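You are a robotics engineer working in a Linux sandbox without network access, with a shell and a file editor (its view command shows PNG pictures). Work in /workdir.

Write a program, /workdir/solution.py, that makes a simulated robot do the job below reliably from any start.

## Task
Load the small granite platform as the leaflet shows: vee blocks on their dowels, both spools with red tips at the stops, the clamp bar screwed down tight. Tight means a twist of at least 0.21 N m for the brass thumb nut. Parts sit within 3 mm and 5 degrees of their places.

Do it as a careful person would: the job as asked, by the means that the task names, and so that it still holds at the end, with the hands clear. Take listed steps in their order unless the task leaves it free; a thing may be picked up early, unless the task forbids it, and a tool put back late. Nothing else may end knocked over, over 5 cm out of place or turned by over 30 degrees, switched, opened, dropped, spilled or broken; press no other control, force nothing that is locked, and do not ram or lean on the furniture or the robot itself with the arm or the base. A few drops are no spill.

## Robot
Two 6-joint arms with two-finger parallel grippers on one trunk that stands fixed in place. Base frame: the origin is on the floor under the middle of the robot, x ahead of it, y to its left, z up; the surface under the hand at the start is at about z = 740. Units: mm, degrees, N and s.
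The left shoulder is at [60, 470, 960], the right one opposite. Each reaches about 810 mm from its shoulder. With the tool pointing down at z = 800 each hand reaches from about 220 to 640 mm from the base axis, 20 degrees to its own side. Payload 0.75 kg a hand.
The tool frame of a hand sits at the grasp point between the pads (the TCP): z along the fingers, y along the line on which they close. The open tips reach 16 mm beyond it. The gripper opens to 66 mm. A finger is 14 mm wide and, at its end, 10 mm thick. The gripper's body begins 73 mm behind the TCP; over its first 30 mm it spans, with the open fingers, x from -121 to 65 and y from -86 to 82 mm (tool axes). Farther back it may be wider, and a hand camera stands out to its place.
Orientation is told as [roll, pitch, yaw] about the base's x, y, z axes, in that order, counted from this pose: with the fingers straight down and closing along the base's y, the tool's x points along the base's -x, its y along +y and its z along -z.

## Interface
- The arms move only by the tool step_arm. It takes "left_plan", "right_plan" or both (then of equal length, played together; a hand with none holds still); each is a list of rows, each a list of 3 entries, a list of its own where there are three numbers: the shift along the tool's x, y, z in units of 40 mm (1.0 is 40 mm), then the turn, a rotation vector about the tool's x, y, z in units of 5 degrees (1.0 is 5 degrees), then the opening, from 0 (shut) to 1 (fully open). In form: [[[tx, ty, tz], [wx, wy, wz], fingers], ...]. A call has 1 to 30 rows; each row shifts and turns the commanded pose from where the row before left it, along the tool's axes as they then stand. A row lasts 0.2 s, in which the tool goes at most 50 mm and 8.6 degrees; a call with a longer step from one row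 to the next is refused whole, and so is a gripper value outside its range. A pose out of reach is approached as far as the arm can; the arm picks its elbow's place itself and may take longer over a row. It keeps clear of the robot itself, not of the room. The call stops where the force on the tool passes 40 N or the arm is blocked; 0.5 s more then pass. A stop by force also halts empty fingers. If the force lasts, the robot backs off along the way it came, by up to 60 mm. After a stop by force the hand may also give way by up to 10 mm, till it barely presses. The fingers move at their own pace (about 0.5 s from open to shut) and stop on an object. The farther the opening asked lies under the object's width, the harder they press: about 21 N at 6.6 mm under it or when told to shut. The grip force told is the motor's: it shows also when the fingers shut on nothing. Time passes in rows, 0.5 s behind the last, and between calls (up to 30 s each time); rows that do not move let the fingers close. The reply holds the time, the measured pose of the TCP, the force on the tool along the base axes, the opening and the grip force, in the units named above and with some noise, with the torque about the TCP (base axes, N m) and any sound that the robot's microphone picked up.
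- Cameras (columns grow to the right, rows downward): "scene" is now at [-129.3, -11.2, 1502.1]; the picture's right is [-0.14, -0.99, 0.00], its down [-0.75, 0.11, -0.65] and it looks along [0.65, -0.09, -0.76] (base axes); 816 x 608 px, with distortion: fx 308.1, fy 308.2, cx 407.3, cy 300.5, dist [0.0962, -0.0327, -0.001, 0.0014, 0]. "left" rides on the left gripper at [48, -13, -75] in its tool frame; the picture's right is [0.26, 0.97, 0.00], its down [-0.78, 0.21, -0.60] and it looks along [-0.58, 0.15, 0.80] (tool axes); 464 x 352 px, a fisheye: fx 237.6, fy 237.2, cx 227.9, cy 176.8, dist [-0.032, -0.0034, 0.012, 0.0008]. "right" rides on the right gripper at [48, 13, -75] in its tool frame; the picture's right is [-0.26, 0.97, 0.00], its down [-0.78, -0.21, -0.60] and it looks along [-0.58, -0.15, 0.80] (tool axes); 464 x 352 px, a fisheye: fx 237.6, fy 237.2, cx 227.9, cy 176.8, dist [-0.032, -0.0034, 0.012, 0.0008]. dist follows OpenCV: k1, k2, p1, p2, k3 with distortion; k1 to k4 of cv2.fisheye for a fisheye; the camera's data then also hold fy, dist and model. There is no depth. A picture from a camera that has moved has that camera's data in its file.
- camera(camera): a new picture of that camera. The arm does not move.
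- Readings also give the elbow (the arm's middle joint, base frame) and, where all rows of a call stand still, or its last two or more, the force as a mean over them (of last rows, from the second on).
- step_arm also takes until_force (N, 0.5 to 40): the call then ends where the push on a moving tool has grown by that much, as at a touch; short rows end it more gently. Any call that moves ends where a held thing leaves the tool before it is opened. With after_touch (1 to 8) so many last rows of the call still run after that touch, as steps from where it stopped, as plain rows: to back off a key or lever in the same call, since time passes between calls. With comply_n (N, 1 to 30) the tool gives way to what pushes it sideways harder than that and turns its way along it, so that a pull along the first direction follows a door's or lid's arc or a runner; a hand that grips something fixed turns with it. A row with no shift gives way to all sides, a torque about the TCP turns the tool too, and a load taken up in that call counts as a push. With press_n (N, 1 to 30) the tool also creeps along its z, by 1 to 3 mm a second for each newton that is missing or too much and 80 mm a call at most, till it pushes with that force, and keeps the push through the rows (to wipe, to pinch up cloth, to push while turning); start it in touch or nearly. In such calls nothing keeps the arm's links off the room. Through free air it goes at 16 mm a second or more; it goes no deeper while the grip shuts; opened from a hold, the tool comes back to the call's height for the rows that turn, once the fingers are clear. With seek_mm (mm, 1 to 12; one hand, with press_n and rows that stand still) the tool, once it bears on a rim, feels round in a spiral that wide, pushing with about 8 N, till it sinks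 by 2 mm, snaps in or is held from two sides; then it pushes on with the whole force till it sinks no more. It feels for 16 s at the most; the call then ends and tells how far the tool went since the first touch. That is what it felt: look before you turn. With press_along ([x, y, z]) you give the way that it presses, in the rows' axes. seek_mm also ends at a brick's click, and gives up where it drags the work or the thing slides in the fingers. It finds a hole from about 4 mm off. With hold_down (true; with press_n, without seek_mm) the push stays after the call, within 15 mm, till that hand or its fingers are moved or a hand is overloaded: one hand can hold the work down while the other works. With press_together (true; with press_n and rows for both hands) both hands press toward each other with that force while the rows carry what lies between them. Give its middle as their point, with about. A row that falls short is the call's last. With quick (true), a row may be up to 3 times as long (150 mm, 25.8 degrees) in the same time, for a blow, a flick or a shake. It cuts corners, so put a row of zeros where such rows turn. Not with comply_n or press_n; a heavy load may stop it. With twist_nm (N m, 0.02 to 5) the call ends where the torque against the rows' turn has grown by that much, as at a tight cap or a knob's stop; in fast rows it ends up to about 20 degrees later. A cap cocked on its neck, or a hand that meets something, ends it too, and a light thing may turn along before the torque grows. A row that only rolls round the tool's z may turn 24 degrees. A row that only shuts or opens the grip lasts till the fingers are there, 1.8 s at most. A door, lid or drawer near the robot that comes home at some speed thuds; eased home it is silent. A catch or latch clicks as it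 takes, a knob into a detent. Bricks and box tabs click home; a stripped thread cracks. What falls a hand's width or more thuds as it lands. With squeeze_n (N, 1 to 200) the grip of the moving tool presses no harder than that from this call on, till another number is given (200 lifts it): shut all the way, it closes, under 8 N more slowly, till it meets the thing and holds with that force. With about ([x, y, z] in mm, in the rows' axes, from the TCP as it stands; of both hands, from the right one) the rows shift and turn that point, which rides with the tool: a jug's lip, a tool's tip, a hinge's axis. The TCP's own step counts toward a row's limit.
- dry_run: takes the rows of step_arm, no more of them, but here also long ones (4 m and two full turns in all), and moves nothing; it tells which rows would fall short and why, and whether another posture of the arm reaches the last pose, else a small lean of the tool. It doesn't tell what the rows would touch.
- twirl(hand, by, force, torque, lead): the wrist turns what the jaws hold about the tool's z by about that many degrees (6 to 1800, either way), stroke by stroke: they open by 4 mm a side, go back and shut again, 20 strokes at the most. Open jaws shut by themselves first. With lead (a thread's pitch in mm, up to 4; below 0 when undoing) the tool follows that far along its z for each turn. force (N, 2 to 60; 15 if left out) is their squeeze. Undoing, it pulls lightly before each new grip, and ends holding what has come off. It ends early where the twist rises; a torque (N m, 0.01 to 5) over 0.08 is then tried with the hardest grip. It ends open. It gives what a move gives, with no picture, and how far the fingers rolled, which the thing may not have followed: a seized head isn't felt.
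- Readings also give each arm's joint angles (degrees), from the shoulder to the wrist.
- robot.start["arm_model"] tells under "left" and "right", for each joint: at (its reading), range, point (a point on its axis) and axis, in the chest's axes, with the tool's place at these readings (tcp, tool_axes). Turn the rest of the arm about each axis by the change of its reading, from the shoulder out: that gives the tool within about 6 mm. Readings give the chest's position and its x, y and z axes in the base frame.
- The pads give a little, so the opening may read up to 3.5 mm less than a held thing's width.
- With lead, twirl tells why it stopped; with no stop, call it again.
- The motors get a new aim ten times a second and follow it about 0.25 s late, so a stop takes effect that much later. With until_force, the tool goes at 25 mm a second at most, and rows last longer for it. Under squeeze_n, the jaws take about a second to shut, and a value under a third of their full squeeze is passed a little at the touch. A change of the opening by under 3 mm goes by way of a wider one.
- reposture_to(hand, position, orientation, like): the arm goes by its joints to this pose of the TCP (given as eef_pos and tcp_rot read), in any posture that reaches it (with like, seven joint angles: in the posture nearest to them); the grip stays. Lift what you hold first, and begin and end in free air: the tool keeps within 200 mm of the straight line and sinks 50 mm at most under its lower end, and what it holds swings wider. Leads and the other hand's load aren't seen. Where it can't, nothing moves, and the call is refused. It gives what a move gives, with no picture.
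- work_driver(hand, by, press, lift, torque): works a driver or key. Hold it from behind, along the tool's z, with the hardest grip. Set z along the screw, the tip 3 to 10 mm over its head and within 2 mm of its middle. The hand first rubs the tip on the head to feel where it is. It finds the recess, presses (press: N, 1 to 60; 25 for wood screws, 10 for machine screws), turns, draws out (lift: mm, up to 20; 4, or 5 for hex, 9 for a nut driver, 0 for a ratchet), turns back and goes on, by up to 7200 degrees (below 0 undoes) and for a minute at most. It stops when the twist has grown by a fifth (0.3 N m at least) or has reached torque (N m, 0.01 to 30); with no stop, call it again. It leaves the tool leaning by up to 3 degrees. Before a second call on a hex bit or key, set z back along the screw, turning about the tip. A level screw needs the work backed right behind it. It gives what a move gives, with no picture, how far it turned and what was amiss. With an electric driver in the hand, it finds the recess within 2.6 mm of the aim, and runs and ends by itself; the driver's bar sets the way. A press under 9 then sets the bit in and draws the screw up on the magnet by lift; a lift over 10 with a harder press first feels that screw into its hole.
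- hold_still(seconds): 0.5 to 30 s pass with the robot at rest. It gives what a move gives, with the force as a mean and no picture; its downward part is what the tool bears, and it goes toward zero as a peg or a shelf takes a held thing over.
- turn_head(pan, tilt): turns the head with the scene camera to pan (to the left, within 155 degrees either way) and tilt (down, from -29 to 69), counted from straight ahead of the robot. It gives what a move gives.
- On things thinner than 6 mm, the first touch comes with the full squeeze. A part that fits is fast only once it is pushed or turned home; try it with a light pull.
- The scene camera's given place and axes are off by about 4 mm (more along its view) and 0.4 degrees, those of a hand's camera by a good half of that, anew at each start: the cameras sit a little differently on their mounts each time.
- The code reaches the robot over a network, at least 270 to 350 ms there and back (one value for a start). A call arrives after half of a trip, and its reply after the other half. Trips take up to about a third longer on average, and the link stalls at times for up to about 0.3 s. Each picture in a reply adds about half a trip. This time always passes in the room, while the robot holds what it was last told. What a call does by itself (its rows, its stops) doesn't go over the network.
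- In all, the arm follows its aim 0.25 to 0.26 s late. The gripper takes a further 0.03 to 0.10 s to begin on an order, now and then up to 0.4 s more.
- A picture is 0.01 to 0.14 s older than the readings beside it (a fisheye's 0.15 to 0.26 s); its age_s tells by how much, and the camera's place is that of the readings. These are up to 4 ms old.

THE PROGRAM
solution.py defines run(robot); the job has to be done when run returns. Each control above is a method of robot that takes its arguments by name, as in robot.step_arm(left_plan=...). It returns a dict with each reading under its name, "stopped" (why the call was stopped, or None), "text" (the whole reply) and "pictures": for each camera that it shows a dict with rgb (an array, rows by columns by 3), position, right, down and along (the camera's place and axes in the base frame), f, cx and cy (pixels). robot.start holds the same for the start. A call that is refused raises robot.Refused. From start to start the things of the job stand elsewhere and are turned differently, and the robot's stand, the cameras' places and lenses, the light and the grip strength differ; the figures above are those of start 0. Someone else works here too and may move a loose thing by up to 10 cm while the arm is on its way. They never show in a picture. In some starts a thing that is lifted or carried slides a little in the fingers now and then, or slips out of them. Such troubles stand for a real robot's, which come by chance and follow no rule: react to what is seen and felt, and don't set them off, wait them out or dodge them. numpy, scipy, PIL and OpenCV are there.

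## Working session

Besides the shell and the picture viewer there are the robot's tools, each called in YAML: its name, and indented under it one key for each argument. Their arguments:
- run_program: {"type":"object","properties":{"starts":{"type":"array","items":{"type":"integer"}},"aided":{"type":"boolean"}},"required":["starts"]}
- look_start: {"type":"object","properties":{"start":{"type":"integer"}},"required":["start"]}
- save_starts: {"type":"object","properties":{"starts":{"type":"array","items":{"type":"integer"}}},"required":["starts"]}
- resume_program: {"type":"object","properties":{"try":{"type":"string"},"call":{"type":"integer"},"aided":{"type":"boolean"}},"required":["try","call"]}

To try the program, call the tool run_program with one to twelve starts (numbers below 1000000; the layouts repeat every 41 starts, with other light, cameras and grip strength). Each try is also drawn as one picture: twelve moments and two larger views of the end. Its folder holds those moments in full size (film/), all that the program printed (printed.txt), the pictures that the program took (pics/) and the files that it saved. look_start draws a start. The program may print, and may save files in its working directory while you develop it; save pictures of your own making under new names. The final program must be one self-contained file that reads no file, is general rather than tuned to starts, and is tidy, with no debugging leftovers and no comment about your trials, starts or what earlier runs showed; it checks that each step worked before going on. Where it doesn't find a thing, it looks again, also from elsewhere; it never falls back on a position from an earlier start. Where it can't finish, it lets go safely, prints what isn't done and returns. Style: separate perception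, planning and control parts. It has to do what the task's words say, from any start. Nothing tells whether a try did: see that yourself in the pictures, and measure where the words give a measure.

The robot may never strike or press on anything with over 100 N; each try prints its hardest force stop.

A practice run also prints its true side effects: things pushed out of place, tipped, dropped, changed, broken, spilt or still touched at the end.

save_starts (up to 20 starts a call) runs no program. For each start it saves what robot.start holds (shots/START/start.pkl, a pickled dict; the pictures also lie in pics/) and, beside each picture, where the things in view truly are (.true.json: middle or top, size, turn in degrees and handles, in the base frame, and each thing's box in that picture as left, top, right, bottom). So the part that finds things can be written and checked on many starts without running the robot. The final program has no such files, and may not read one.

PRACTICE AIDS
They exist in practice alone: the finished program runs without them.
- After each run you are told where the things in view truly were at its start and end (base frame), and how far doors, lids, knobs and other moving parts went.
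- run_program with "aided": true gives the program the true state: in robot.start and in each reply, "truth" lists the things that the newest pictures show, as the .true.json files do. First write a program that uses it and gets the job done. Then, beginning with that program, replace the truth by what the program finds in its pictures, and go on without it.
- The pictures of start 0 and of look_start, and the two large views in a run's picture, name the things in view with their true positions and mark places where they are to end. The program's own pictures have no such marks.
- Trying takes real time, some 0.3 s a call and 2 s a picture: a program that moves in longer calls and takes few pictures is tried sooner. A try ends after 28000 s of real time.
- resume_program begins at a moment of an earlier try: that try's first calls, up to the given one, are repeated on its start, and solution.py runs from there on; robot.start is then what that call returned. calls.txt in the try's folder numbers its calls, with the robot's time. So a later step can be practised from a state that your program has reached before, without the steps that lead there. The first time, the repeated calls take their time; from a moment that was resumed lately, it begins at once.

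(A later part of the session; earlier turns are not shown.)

run_program:
  starts: [75,207,214,221,228,235,242,249,256,263,270,277]

```text
start 75: the program ran to its end; ended at 2470 s after 1062 calls; force stops 0; side effects: none; picture: runs/037_start75/film.png
truly, at the start (base frame, mm): blue vee block middle [494.0, 238.0, 755.0], turned 52.0 degrees; blue vee block middle [402.0, 243.0, 755.0], turned -104.0 degrees; blue vee block middle [591.0, 363.0, 755.0], turned -36.0 degrees; blue vee block middle [570.0, 150.0, 755.0], turned 146.0 degrees; red-tipped spool middle [407.0, 86.0, 803.0], turned -103.0 degrees; red-tipped spool middle [391.0, 18.0, 803.0], turned -103.0 degrees; orange clamp bar middle [462.0, -231.0, 747.0], turned 126.0 degrees; brass thumb nut middle [606.0, -361.0, 748.0], turned 119.0 degrees; brass thumb nut middle [651.0, -218.0, 748.0], turned -149.0 degrees; twin spool pallet middle [399.0, 52.0, 757.0], turned -103.0 degrees
truly, at the end (base frame, mm): blue vee block middle [557.0, -78.0, 823.0], turned 90.0 degrees; blue vee block middle [633.0, -78.0, 823.0], turned -90.0 degrees; blue vee block middle [633.0, -2.0, 823.0], turned -90.0 degrees; blue vee block middle [557.0, -2.0, 823.0], turned 90.0 degrees; red-tipped spool middle [596.0, -2.0, 841.0], turned -90.0 degrees; red-tipped spool middle [596.0, -78.0, 840.0], turned 90.0 degrees; orange clamp bar middle [594.0, -39.0, 859.0], turned -90.0 degrees; brass thumb nut middle [595.0, 48.0, 875.0], turned 9.0 degrees; brass thumb nut middle [595.0, -128.0, 875.0], turned 177.0 degrees; new element middle [475.0, 730.0, 771.0], turned -90.0 degrees
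setback: the left hand stopped: stopped in row 1 (left hand): the held thing left the tool; the commanded pose is now the measured one
setback: the left hand stopped: stopped in row 1 (left hand): the held thing left the tool; the commanded pose is now the measured one
The platform is loaded and both nuts are tight.

start 207: the program ran to its end; ended at 1743 s after 773 calls; force stops 0; side effects: none; picture: runs/037_start207/film.png
truly, at the start (base frame, mm): blue vee block middle [411.0, 341.0, 755.0], turned 15.0 degrees; blue vee block middle [486.0, 194.0, 755.0], turned -108.0 degrees; blue vee block middle [538.0, 338.0, 755.0], turned -148.0 degrees; blue vee block middle [395.0, 236.0, 755.0], turned -117.0 degrees; red-tipped spool middle [392.0, 81.0, 803.0], turned -114.0 degrees; red-tipped spool middle [363.0, 17.0, 803.0], turned -114.0 degrees; orange clamp bar middle [465.0, -376.0, 747.0], turned -153.0 degrees; brass thumb nut middle [351.0, -177.0, 748.0], turned 34.0 degrees; brass thumb nut middle [393.0, -256.0, 748.0], turned 118.0 degrees; twin spool pallet middle [378.0, 49.0, 757.0], turned -114.0 degrees
truly, at the end (base frame, mm): blue vee block middle [583.0, -28.0, 823.0], turned -90.0 degrees; blue vee block middle [507.0, -28.0, 823.0], turned -90.0 degrees; blue vee block middle [583.0, 48.0, 823.0], turned -90.0 degrees; blue vee block middle [507.0, 48.0, 823.0], turned 90.0 degrees; red-tipped spool middle [546.0, 48.0, 840.0], turned -90.0 degrees; red-tipped spool middle [546.0, -28.0, 840.0], turned -90.0 degrees; orange clamp bar middle [545.0, 10.0, 859.0], turned 90.0 degrees; brass thumb nut middle [545.0, 98.0, 875.0], turned -23.0 degrees; brass thumb nut middle [545.0, -78.0, 875.0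], turned 146.0 degrees; new element middle [425.0, 780.0, 771.0], turned -90.0 degrees
setback: the vee block is not where it was
The platform is loaded and both nuts are tight.

start 214: the program ran to its end; ended at 1569 s after 690 calls; force stops 0; side effects: none; picture: runs/037_start214/film.png
truly, at the start (base frame, mm): blue vee block middle [493.0, 352.0, 755.0], turned 73.0 degrees; blue vee block middle [398.0, 241.0, 755.0], turned 46.0 degrees; blue vee block middle [444.0, 477.0, 755.0], turned 137.0 degrees; blue vee block middle [614.0, 312.0, 755.0], turned 86.0 degrees; red-tipped spool middle [398.0, 151.0, 803.0], turned -76.0 degrees; red-tipped spool middle [415.0, 83.0, 803.0], turned -76.0 degrees; orange clamp bar middle [465.0, -287.0, 747.0], turned -102.0 degrees; brass thumb nut middle [435.0, -38.0, 748.0], turned 43.0 degrees; brass thumb nut middle [618.0, -330.0, 748.0], turned 118.0 degrees; twin spool pallet middle [406.0, 117.0, 757.0], turned -76.0 degrees
truly, at the end (base frame, mm): blue vee block middle [557.0, 98.0, 823.0], turned -90.0 degrees; blue vee block middle [633.0, 22.0, 823.0], turned 90.0 degrees; blue vee block middle [633.0, 98.0, 823.0], turned 90.0 degrees; blue vee block middle [557.0, 22.0, 823.0], turned 90.0 degrees; red-tipped spool middle [596.0, 22.0, 840.0], turned -90.0 degrees; red-tipped spool middle [596.0, 98.0, 841.0], turned -90.0 degrees; orange clamp bar middle [595.0, 59.0, 859.0], turned 90.0 degrees; brass thumb nut middle [595.0, 148.0, 875.0], turned -8.0 degrees; brass thumb nut middle [595.0, -28.0, 875.0], turned 138.0 degrees; twin spool pallet middle [406.0, 117.0, 757.0], turned -76.0 degrees
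setback: the spool is not in the fingers
The platform is loaded and both nuts are tight.

start 221: the program ran to its end; ended at 1500 s after 695 calls; force stops 0; side effects: none; picture: runs/037_start221/film.png
truly, at the start (base frame, mm): blue vee block middle [360.0, 472.0, 755.0], turned -106.0 degrees; blue vee block middle [339.0, 262.0, 755.0], turned -71.0 degrees; blue vee block middle [464.0, 398.0, 755.0], turned -129.0 degrees; blue vee block middle [360.0, 356.0, 755.0], turned -134.0 degrees; red-tipped spool middle [410.0, 210.0, 803.0], turned -88.0 degrees; red-tipped spool middle [413.0, 140.0, 803.0], turned -88.0 degrees; orange clamp bar middle [351.0, -68.0, 747.0], turned -108.0 degrees; brass thumb nut middle [559.0, -145.0, 748.0], turned -107.0 degrees; brass thumb nut middle [560.0, -216.0, 748.0], turned 165.0 degrees; twin spool pallet middle [412.0, 175.0, 757.0], turned -88.0 degrees
truly, at the end (base frame, mm): blue vee block middle [583.0, 148.0, 823.0], turned 90.0 degrees; blue vee block middle [507.0, 148.0, 823.0], turned 90.0 degrees; blue vee block middle [507.0, 72.0, 823.0], turned -90.0 degrees; blue vee block middle [583.0, 72.0, 823.0], turned 90.0 degrees; red-tipped spool middle [547.0, 148.0, 841.0], turned -90.0 degrees; red-tipped spool middle [546.0, 72.0, 841.0], turned -90.0 degrees; orange clamp bar middle [545.0, 110.0, 859.0], turned -90.0 degrees; brass thumb nut middle [545.0, 22.0, 875.0], turned -102.0 degrees; brass thumb nut middle [545.0, 198.0, 875.0], turned 159.0 degrees; twin spool pallet middle [412.0, 175.0, 757.0], turned -88.0 degrees
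setback: the vee block is not where it was
setback: the left hand stopped: stopped in row 6 (left hand): the held thing left the tool; the commanded pose is now the measured one
The platform is loaded and both nuts are tight.

start 228: the program ran to its end; ended at 1532 s after 672 calls; force stops 0; side effects: none; picture: runs/037_start228/film.png
truly, at the start (base frame, mm): blue vee block middle [502.0, 457.0, 755.0], turned -22.0 degrees; blue vee block middle [418.0, 224.0, 755.0], turned 96.0 degrees; blue vee block middle [647.0, 364.0, 755.0], turned -156.0 degrees; blue vee block middle [506.0, 204.0, 755.0], turned 14.0 degrees; red-tipped spool middle [433.0, 42.0, 803.0], turned -82.0 degrees; red-tipped spool middle [442.0, -27.0, 803.0], turned -82.0 degrees; orange clamp bar middle [410.0, -188.0, 747.0], turned -90.0 degrees; brass thumb nut middle [358.0, -147.0, 748.0], turned -154.0 degrees; brass thumb nut middle [481.0, -248.0, 748.0], turned -92.0 degrees; twin spool pallet middle [438.0, 8.0, 757.0], turned -82.0 degrees
truly, at the end (base frame, mm): blue vee block middle [633.0, 48.0, 823.0], turned -90.0 degrees; blue vee block middle [557.0, -28.0, 823.0], turned 90.0 degrees; blue vee block middle [557.0, 48.0, 823.0], turned -90.0 degrees; blue vee block middle [633.0, -28.0, 823.0], turned 90.0 degrees; red-tipped spool middle [596.0, 48.0, 840.0], turned -90.0 degrees; red-tipped spool middle [596.0, -28.0, 840.0], turned -90.0 degrees; orange clamp bar middle [594.0, 11.0, 859.0], turned -90.0 degrees; brass thumb nut middle [595.0, 98.0, 875.0], turned -175.0 degrees; brass thumb nut middle [595.0, -78.0, 875.0], turned -48.0 degrees
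The platform is loaded and both nuts are tight.

start 235: the program ran to its end; ended at 1490 s after 655 calls; force stops 0; side effects: none; picture: runs/037_start235/film.png
truly, at the start (base frame, mm): blue vee block middle [367.0, 263.0, 755.0], turned 4.0 degrees; blue vee block middle [272.0, 86.0, 755.0], turned -74.0 degrees; blue vee block middle [295.0, 318.0, 755.0], turned -152.0 degrees; blue vee block middle [366.0, 153.0, 755.0], turned 16.0 degrees; red-tipped spool middle [294.0, -27.0, 803.0], turned -76.0 degrees; red-tipped spool middle [312.0, -95.0, 803.0], turned -76.0 degrees; orange clamp bar middle [336.0, -340.0, 747.0], turned -67.0 degrees; brass thumb nut middle [425.0, -233.0, 748.0], turned 41.0 degrees; brass thumb nut middle [599.0, -285.0, 748.0], turned 172.0 degrees; twin spool pallet middle [303.0, -61.0, 757.0], turned -76.0 degrees
truly, at the end (base frame, mm): blue vee block middle [533.0, -2.0, 823.0], turned 90.0 degrees; blue vee block middle [533.0, -78.0, 823.0], turned 90.0 degrees; blue vee block middle [457.0, -2.0, 823.0], turned 90.0 degrees; blue vee block middle [457.0, -78.0, 823.0], turned 90.0 degrees; red-tipped spool middle [496.0, -78.0, 841.0], turned 90.0 degrees; red-tipped spool middle [496.0, -2.0, 840.0], turned -90.0 degrees; orange clamp bar middle [494.0, -41.0, 859.0], turned -90.0 degrees; brass thumb nut middle [495.0, 48.0, 875.0], turned -15.0 degrees; brass thumb nut middle [495.0, -128.0, 875.0], turned -77.0 degrees; new element middle [375.0, 730.0, 771.0], turned -90.0 degrees; twin spool pallet middle [303.0, -61.0, 757.0], turned -76.0 degrees
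setback: the left hand stopped: stopped in row 7 (left hand): the held thing left the tool; the commanded pose is now the measured one
setback: the right hand stopped: stopped in row 3 (right hand): the held thing left the tool; the commanded pose is now the measured one
The platform is loaded and both nuts are tight.

start 242: the program ran to its end; ended at 1383 s after 627 calls; force stops 0; side effects: none; picture: runs/037_start242/film.png
truly, at the start (base frame, mm): blue vee block middle [367.0, 376.0, 755.0], turned 95.0 degrees; blue vee block middle [441.0, 334.0, 755.0], turned 67.0 degrees; blue vee block middle [320.0, 444.0, 755.0], turned 77.0 degrees; blue vee block middle [422.0, 262.0, 755.0], turned 6.0 degrees; red-tipped spool middle [335.0, 90.0, 803.0], turned -92.0 degrees; red-tipped spool middle [332.0, 20.0, 803.0], turned -92.0 degrees; orange clamp bar middle [465.0, -190.0, 747.0], turned 15.0 degrees; brass thumb nut middle [471.0, -319.0, 748.0], turned -12.0 degrees; brass thumb nut middle [319.0, -271.0, 748.0], turned 179.0 degrees; twin spool pallet middle [333.0, 55.0, 757.0], turned -92.0 degrees
truly, at the end (base frame, mm): blue vee block middle [457.0, 22.0, 823.0], turned -90.0 degrees; blue vee block middle [457.0, 98.0, 823.0], turned 90.0 degrees; blue vee block middle [533.0, 98.0, 823.0], turned -90.0 degrees; blue vee block middle [533.0, 22.0, 823.0], turned 90.0 degrees; red-tipped spool middle [496.0, 98.0, 841.0], turned -90.0 degrees; red-tipped spool middle [496.0, 22.0, 841.0], turned -90.0 degrees; orange clamp bar middle [495.0, 60.0, 859.0], turned -90.0 degrees; brass thumb nut middle [495.0, -28.0, 875.0], turned 171.0 degrees; brass thumb nut middle [495.0, 148.0, 875.0], turned -94.0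 degrees; twin spool pallet middle [333.0, 55.0, 757.0], turned -92.0 degrees
setback: the vee block is not where it was
The platform is loaded and both nuts are tight.

start 249: the program ran to its end; ended at 1491 s after 660 calls; force stops 0; side effects: none; picture: runs/037_start249/film.png
truly, at the start (base frame, mm): blue vee block middle [324.0, 222.0, 755.0], turned 103.0 degrees; blue vee block middle [316.0, 88.0, 755.0], turned 38.0 degrees; blue vee block middle [503.0, 200.0, 755.0], turned 73.0 degrees; blue vee block middle [429.0, 166.0, 755.0], turned 128.0 degrees; red-tipped spool middle [284.0, -55.0, 803.0], turned -83.0 degrees; red-tipped spool middle [292.0, -124.0, 803.0], turned -83.0 degrees; orange clamp bar middle [344.0, -380.0, 747.0], turned -117.0 degrees; brass thumb nut middle [366.0, 17.0, 748.0], turned 20.0 degrees; brass thumb nut middle [476.0, -299.0, 748.0], turned 98.0 degrees; twin spool pallet middle [288.0, -90.0, 757.0], turned -83.0 degrees; leaflet middle [713.0, 36.0, 873.0], turned -95.0 degrees
truly, at the end (base frame, mm): blue vee block middle [533.0, -2.0, 823.0], turned 90.0 degrees; blue vee block middle [457.0, -2.0, 823.0], turned 90.0 degrees; blue vee block middle [457.0, -78.0, 823.0], turned 90.0 degrees; blue vee block middle [533.0, -78.0, 823.0], turned -90.0 degrees; red-tipped spool middle [496.0, -2.0, 841.0], turned 90.0 degrees; red-tipped spool middle [496.0, -78.0, 841.0], turned 90.0 degrees; orange clamp bar middle [495.0, -40.0, 859.0], turned 90.0 degrees; brass thumb nut middle [495.0, 48.0, 875.0], turned -69.0 degrees; brass thumb nut middle [495.0, -128.0, 875.0], turned 65.0 degrees; twin spool pallet middle [288.0, -90.0, 757.0], turned -83.0 degrees
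setback: the vee block is not where it was
The platform is loaded and both nuts are tight.

start 256: the program ran to its end; ended at 1399 s after 631 calls; force stops 0; side effects: none; picture: runs/037_start256/film.png
truly, at the start (base frame, mm): blue vee block middle [332.0, 280.0, 755.0], turned 42.0 degrees; blue vee block middle [415.0, 309.0, 755.0], turned 88.0 degrees; blue vee block middle [375.0, 432.0, 755.0], turned -12.0 degrees; blue vee block middle [473.0, 316.0, 755.0], turned -54.0 degrees; red-tipped spool middle [341.0, 127.0, 803.0], turned -75.0 degrees; red-tipped spool middle [358.0, 59.0, 803.0], turned -75.0 degrees; orange clamp bar middle [337.0, -136.0, 747.0], turned -66.0 degrees; brass thumb nut middle [444.0, -84.0, 748.0], turned 175.0 degrees; brass thumb nut middle [592.0, -127.0, 748.0], turned -23.0 degrees; twin spool pallet middle [350.0, 93.0, 757.0], turned -75.0 degrees
truly, at the end (base frame, mm): blue vee block middle [583.0, 72.0, 823.0], turned 90.0 degrees; blue vee block middle [507.0, 148.0, 823.0], turned 90.0 degrees; blue vee block middle [583.0, 148.0, 823.0], turned -90.0 degrees; blue vee block middle [507.0, 72.0, 823.0], turned 90.0 degrees; red-tipped spool middle [546.0, 148.0, 841.0], turned 90.0 degrees; red-tipped spool middle [546.0, 72.0, 841.0], turned -90.0 degrees; orange clamp bar middle [545.0, 111.0, 859.0], turned -90.0 degrees; brass thumb nut middle [545.0, 198.0, 875.0], turned 48.0 degrees; brass thumb nut middle [545.0, 22.0, 875.0], turned -71.0 degrees; twin spool pallet middle [350.0, 93.0, 757.0], turned -75.0 degrees
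setback: the left hand stopped: stopped in row 7 (left hand): the held thing left the tool; the commanded pose is now the measured one
setback: the left hand stopped: stopped in row 1 (left hand): the held thing left the tool; the commanded pose is now the measured one
setback: the left hand stopped: stopped in row 6 (left hand): the held thing left the tool; the commanded pose is now the measured one
The platform is loaded and both nuts are tight.

start 263: the program ran to its end; ended at 1499 s after 658 calls; force stops 0; side effects: none; picture: runs/037_start263/film.png
truly, at the start (base frame, mm): blue vee block middle [310.0, 313.0, 755.0], turned 136.0 degrees; blue vee block middle [314.0, 107.0, 755.0], turned 25.0 degrees; blue vee block middle [451.0, 347.0, 755.0], turned -21.0 degrees; blue vee block middle [387.0, 150.0, 755.0], turned 108.0 degrees; red-tipped spool middle [336.0, 3.0, 803.0], turned -117.0 degrees; red-tipped spool middle [305.0, -60.0, 803.0], turned -117.0 degrees; orange clamp bar middle [369.0, -328.0, 747.0], turned 109.0 degrees; brass thumb nut middle [279.0, -167.0, 748.0], turned -147.0 degrees; brass thumb nut middle [434.0, -171.0, 748.0], turned 136.0 degrees; twin spool pallet middle [321.0, -28.0, 757.0], turned -117.0 degrees; leaflet middle [700.0, -80.0, 873.0], turned -104.0 degrees
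truly, at the end (base frame, mm): blue vee block middle [533.0, 48.0, 823.0], turned -90.0 degrees; blue vee block middle [457.0, 48.0, 823.0], turned 90.0 degrees; blue vee block middle [533.0, -28.0, 823.0], turned -90.0 degrees; blue vee block middle [457.0, -28.0, 823.0], turned 90.0 degrees; red-tipped spool middle [496.0, 48.0, 841.0], turned -90.0 degrees; red-tipped spool middle [496.0, -28.0, 841.0], turned -90.0 degrees; orange clamp bar middle [496.0, 11.0, 859.0], turned 90.0 degrees; brass thumb nut middle [495.0, 98.0, 875.0], turned 167.0 degrees; brass thumb nut middle [495.0, -78.0, 875.0], turned 74.0 degrees; new element middle [375.0, 780.0, 771.0], turned -90.0 degrees
The platform is loaded and both nuts are tight.

start 270: the program ran to its end; ended at 1892 s after 893 calls; force stops 0; side effects: none; picture: runs/037_start270/film.png
truly, at the start (base frame, mm): blue vee block middle [406.0, 268.0, 755.0], turned -108.0 degrees; blue vee block middle [404.0, 93.0, 755.0], turned -110.0 degrees; blue vee block middle [550.0, 367.0, 755.0], turned 1.0 degrees; blue vee block middle [476.0, 185.0, 755.0], turned -29.0 degrees; red-tipped spool middle [402.0, -2.0, 803.0], turned -99.0 degrees; red-tipped spool middle [390.0, -71.0, 803.0], turned -99.0 degrees; orange clamp bar middle [444.0, -342.0, 747.0], turned -90.0 degrees; brass thumb nut middle [487.0, -13.0, 748.0], turned -61.0 degrees; brass thumb nut middle [536.0, -237.0, 748.0], turned -18.0 degrees; twin spool pallet middle [396.0, -37.0, 757.0], turned -99.0 degrees
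truly, at the end (base frame, mm): blue vee block middle [557.0, -78.0, 823.0], turned -90.0 degrees; blue vee block middle [633.0, -2.0, 823.0], turned -90.0 degrees; blue vee block middle [633.0, -78.0, 823.0], turned -90.0 degrees; blue vee block middle [557.0, -2.0, 823.0], turned 90.0 degrees; red-tipped spool middle [596.0, -2.0, 840.0], turned -90.0 degrees; red-tipped spool middle [596.0, -78.0, 840.0], turned -90.0 degrees; orange clamp bar middle [594.0, -41.0, 859.0], turned -90.0 degrees; brass thumb nut middle [595.0, 48.0, 875.0], turned -146.0 degrees; brass thumb nut middle [595.0, -128.0, 875.0], turned -63.0 degrees; new element middle [475.0, 730.0, 771.0], turned -90.0 degrees
setback: the vee block is not where it was
setback: a pose is out of the right hand's reach
The platform is loaded and both nuts are tight.

start 277: the program ran to its end; ended at 1521 s after 684 calls; force stops 0; side effects: none; picture: runs/037_start277/film.png
truly, at the start (base frame, mm): blue vee block middle [316.0, 465.0, 755.0], turned -132.0 degrees; blue vee block middle [413.0, 261.0, 755.0], turned -33.0 degrees; blue vee block middle [311.0, 261.0, 755.0], turned 76.0 degrees; blue vee block middle [546.0, 208.0, 755.0], turned 43.0 degrees; red-tipped spool middle [331.0, 106.0, 803.0], turned -106.0 degrees; red-tipped spool middle [311.0, 38.0, 803.0], turned -106.0 degrees; orange clamp bar middle [349.0, -129.0, 747.0], turned 153.0 degrees; brass thumb nut middle [506.0, -291.0, 748.0], turned -57.0 degrees; brass thumb nut middle [375.0, -340.0, 748.0], turned 2.0 degrees; twin spool pallet middle [321.0, 72.0, 757.0], turned -106.0 degrees; leaflet middle [740.0, 52.0, 873.0], turned -100.0 degrees
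truly, at the end (base frame, mm): blue vee block middle [457.0, -28.0, 823.0], turned -90.0 degrees; blue vee block middle [533.0, 48.0, 823.0], turned 90.0 degrees; blue vee block middle [457.0, 48.0, 823.0], turned -90.0 degrees; blue vee block middle [533.0, -28.0, 823.0], turned 90.0 degrees; red-tipped spool middle [496.0, 48.0, 841.0], turned -90.0 degrees; red-tipped spool middle [496.0, -28.0, 841.0], turned -90.0 degrees; orange clamp bar middle [495.0, 11.0, 859.0], turned -90.0 degrees; brass thumb nut middle [495.0, -78.0, 875.0], turned -34.0 degrees; brass thumb nut middle [495.0, 98.0, 875.0], turned 94.0 degrees; twin spool pallet middle [321.0, 72.0, 757.0], turned -106.0 degrees; new element middle [375.0, 780.0, 771.0], turned -90.0 degrees
setback: the left hand stopped: stopped in row 6 (left hand): the held thing left the tool; the commanded pose is now the measured one
setback: the left hand stopped: stopped in row 7 (left hand): the held thing left the tool; the commanded pose is now the measured one
setback: the left hand stopped: stopped in row 8 (left hand): the held thing left the tool; the commanded pose is now the measured one
The platform is loaded and both nuts are tight.
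```

```bash
cd /workdir; ls runs/037_start75/film | tail -5; python3 - <<'E'
import glob,os,json,cv2,numpy as np
ims=[]
for s in (75,207,214,221,228,235,242,249,256,263,270,277):
    fs=sorted(glob.glob(f'/workdir/runs/037_start{s}/pics/*.png'),key=lambda f:int(os.path.basename(f).split('_')[0]))
    f=[f for f in fs if 'scene' not in f][-1]
    im=cv2.imread(f)[::-1,::-1].copy();cv2.putText(im,str(s),(5,22),0,.8,(0,255,255),2);ims.append(im)
cv2.imwrite('/workdir/pics/m.png',np.vstack([np.hstack(ims[k:k+4]) for k in range(0,12,4)]))
E
```

```text
07_1037s.png
08_1279s.png
09_1662s.png
10_2048s.png
11_2470s.png
```

View /workdir/pics/m.png

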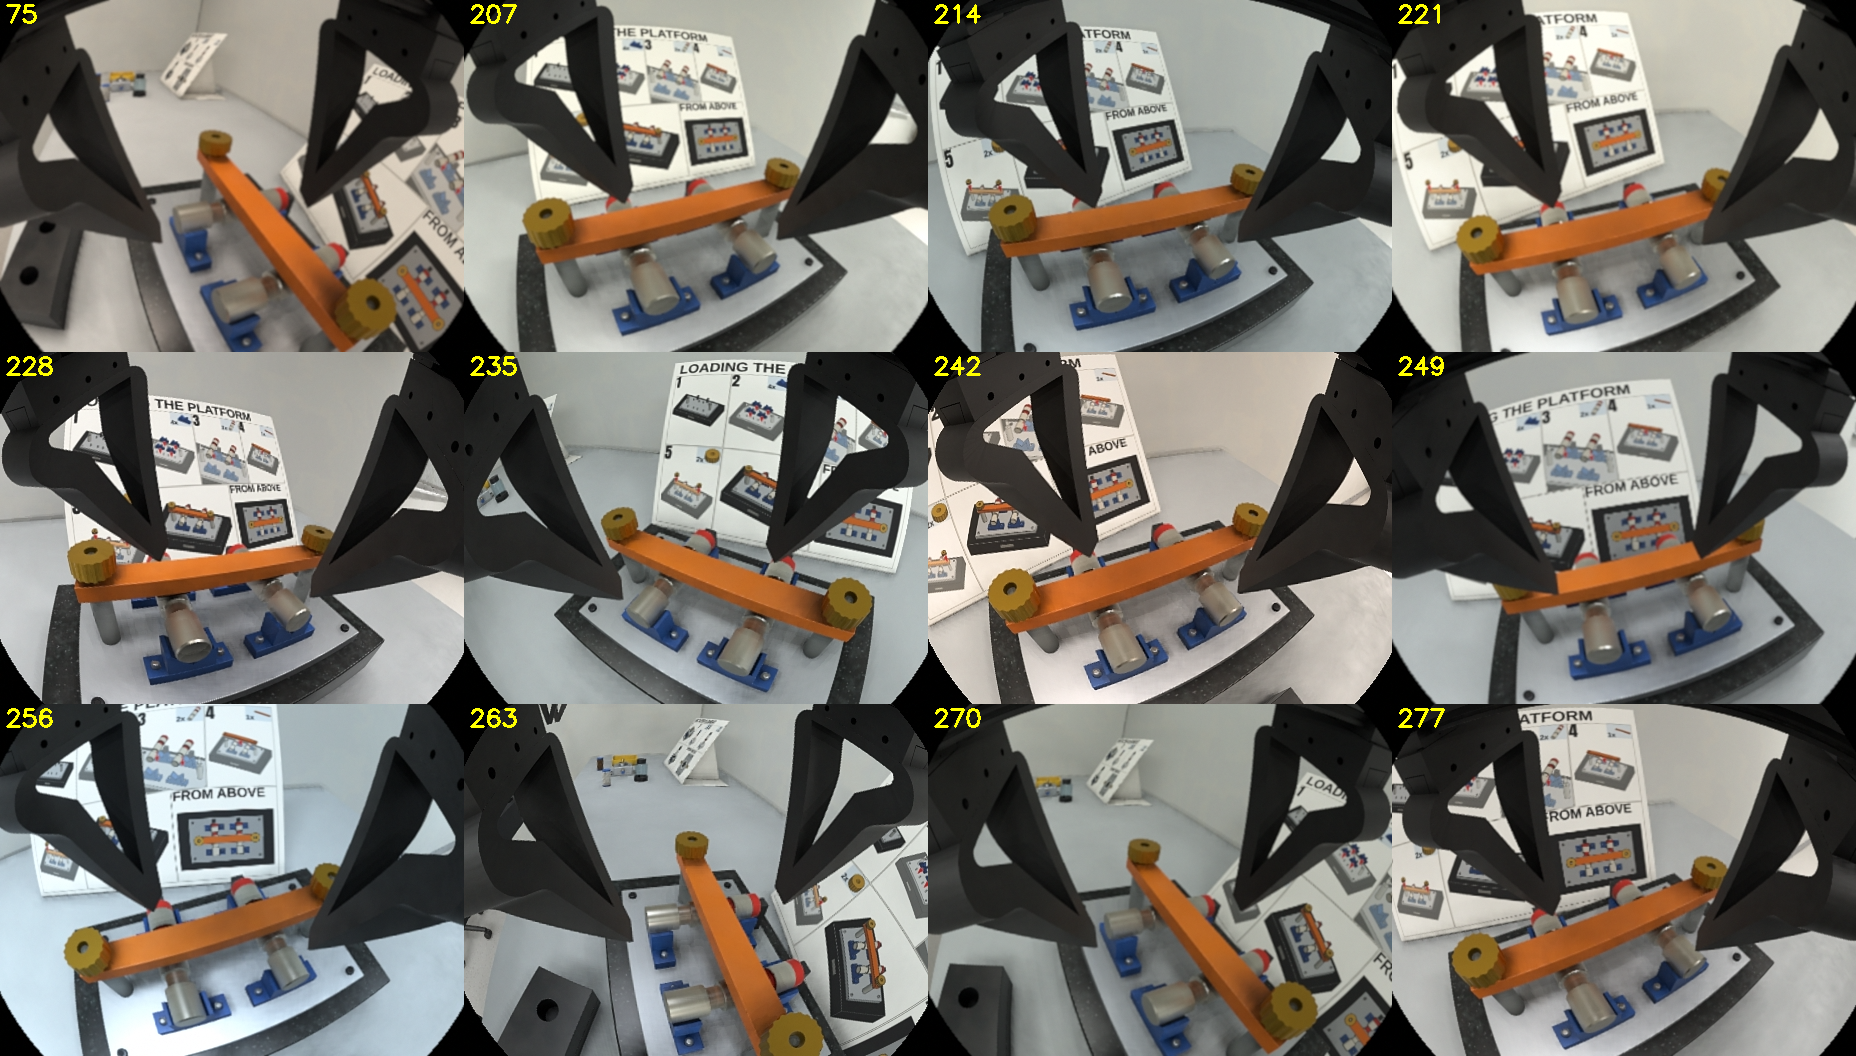

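View /workdir/runs/037_start75/film.png

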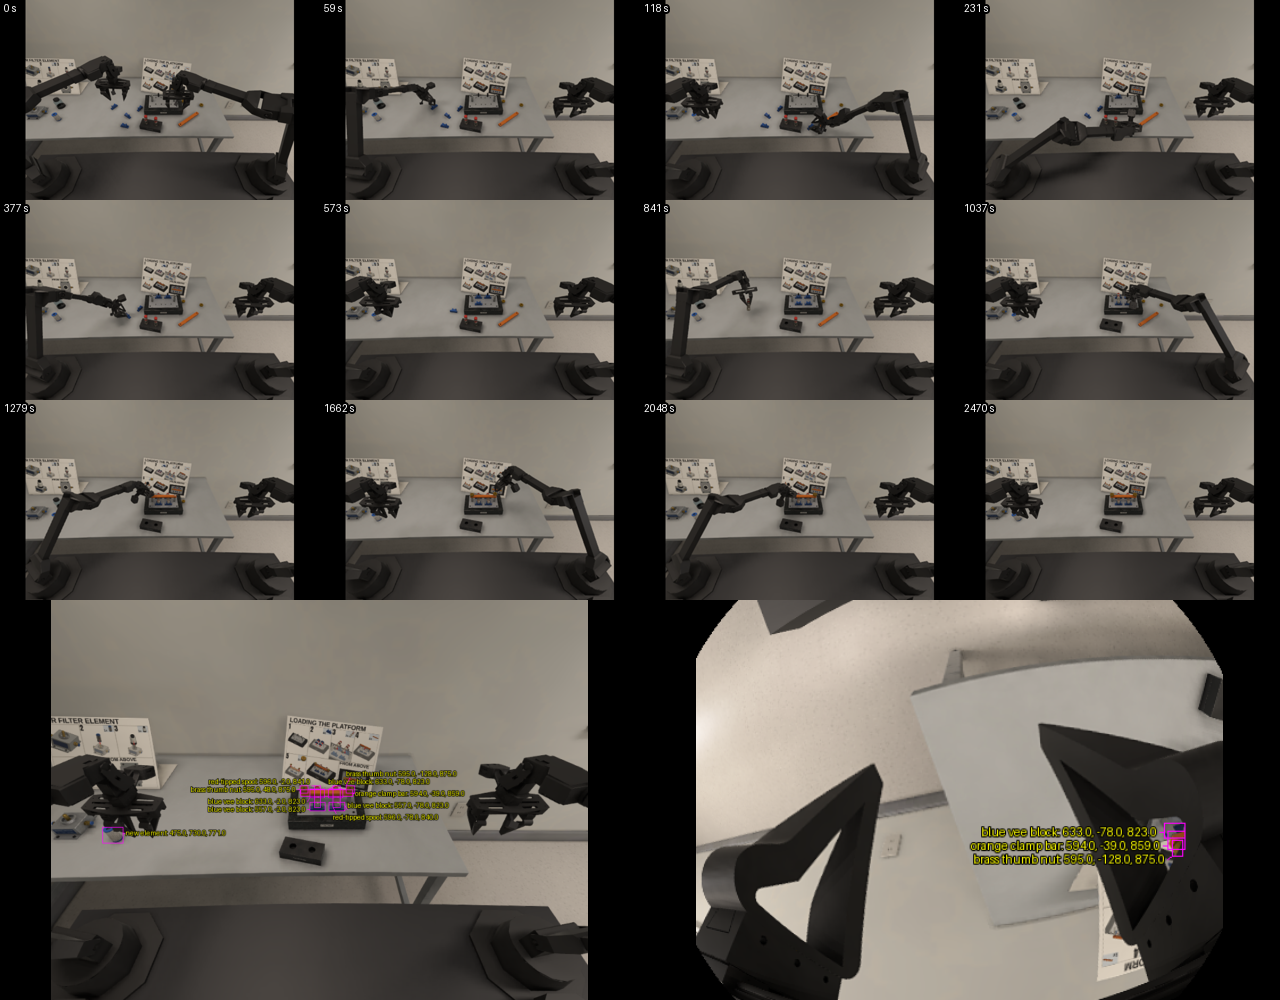

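```bash
cd /workdir && cmp solution.py dev/final_B.py && echo same && wc -l solution.py && python3 -c "import ast;ast.parse(open('solution.py').read());print('parses')" && grep -nE "open\(|truth|pickle|imwrite|\.save\(|np\.load|imread" solution.py | head -20; grep -nE "^(import|from) " solution.py; ls -lt --time-style=full-iso | head -8
```

```text
same
2559 solution.py
parses
6:import functools
7:import heapq
8:import itertools
10:import cv2
11:import numpy as np
12:from scipy.spatial import ConvexHull
13:from scipy.spatial.transform import Rotation
total 184
drwxr-xr-x 158 agent agent   4096 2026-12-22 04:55:09.144137230 +0000 runs
drwxr-xr-x   2 agent agent   4096 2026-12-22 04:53:55.984461988 +0000 __pycache__
drwxr-xr-x   2 agent agent   4096 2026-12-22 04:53:55.784135254 +0000 dev
-rw-r--r--   1 agent agent 127269 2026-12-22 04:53:52.927784723 +0000 solution.py
drwxr-xr-x   2 agent agent   4096 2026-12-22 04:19:40.405311144 +0000 src_ctx10
drwxr-xr-x   2 agent agent   4096 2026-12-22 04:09:07.916062857 +0000 pics
drwxr-xr-x   2 agent agent   4096 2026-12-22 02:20:00.308344858 +0000 src_ctx9
```

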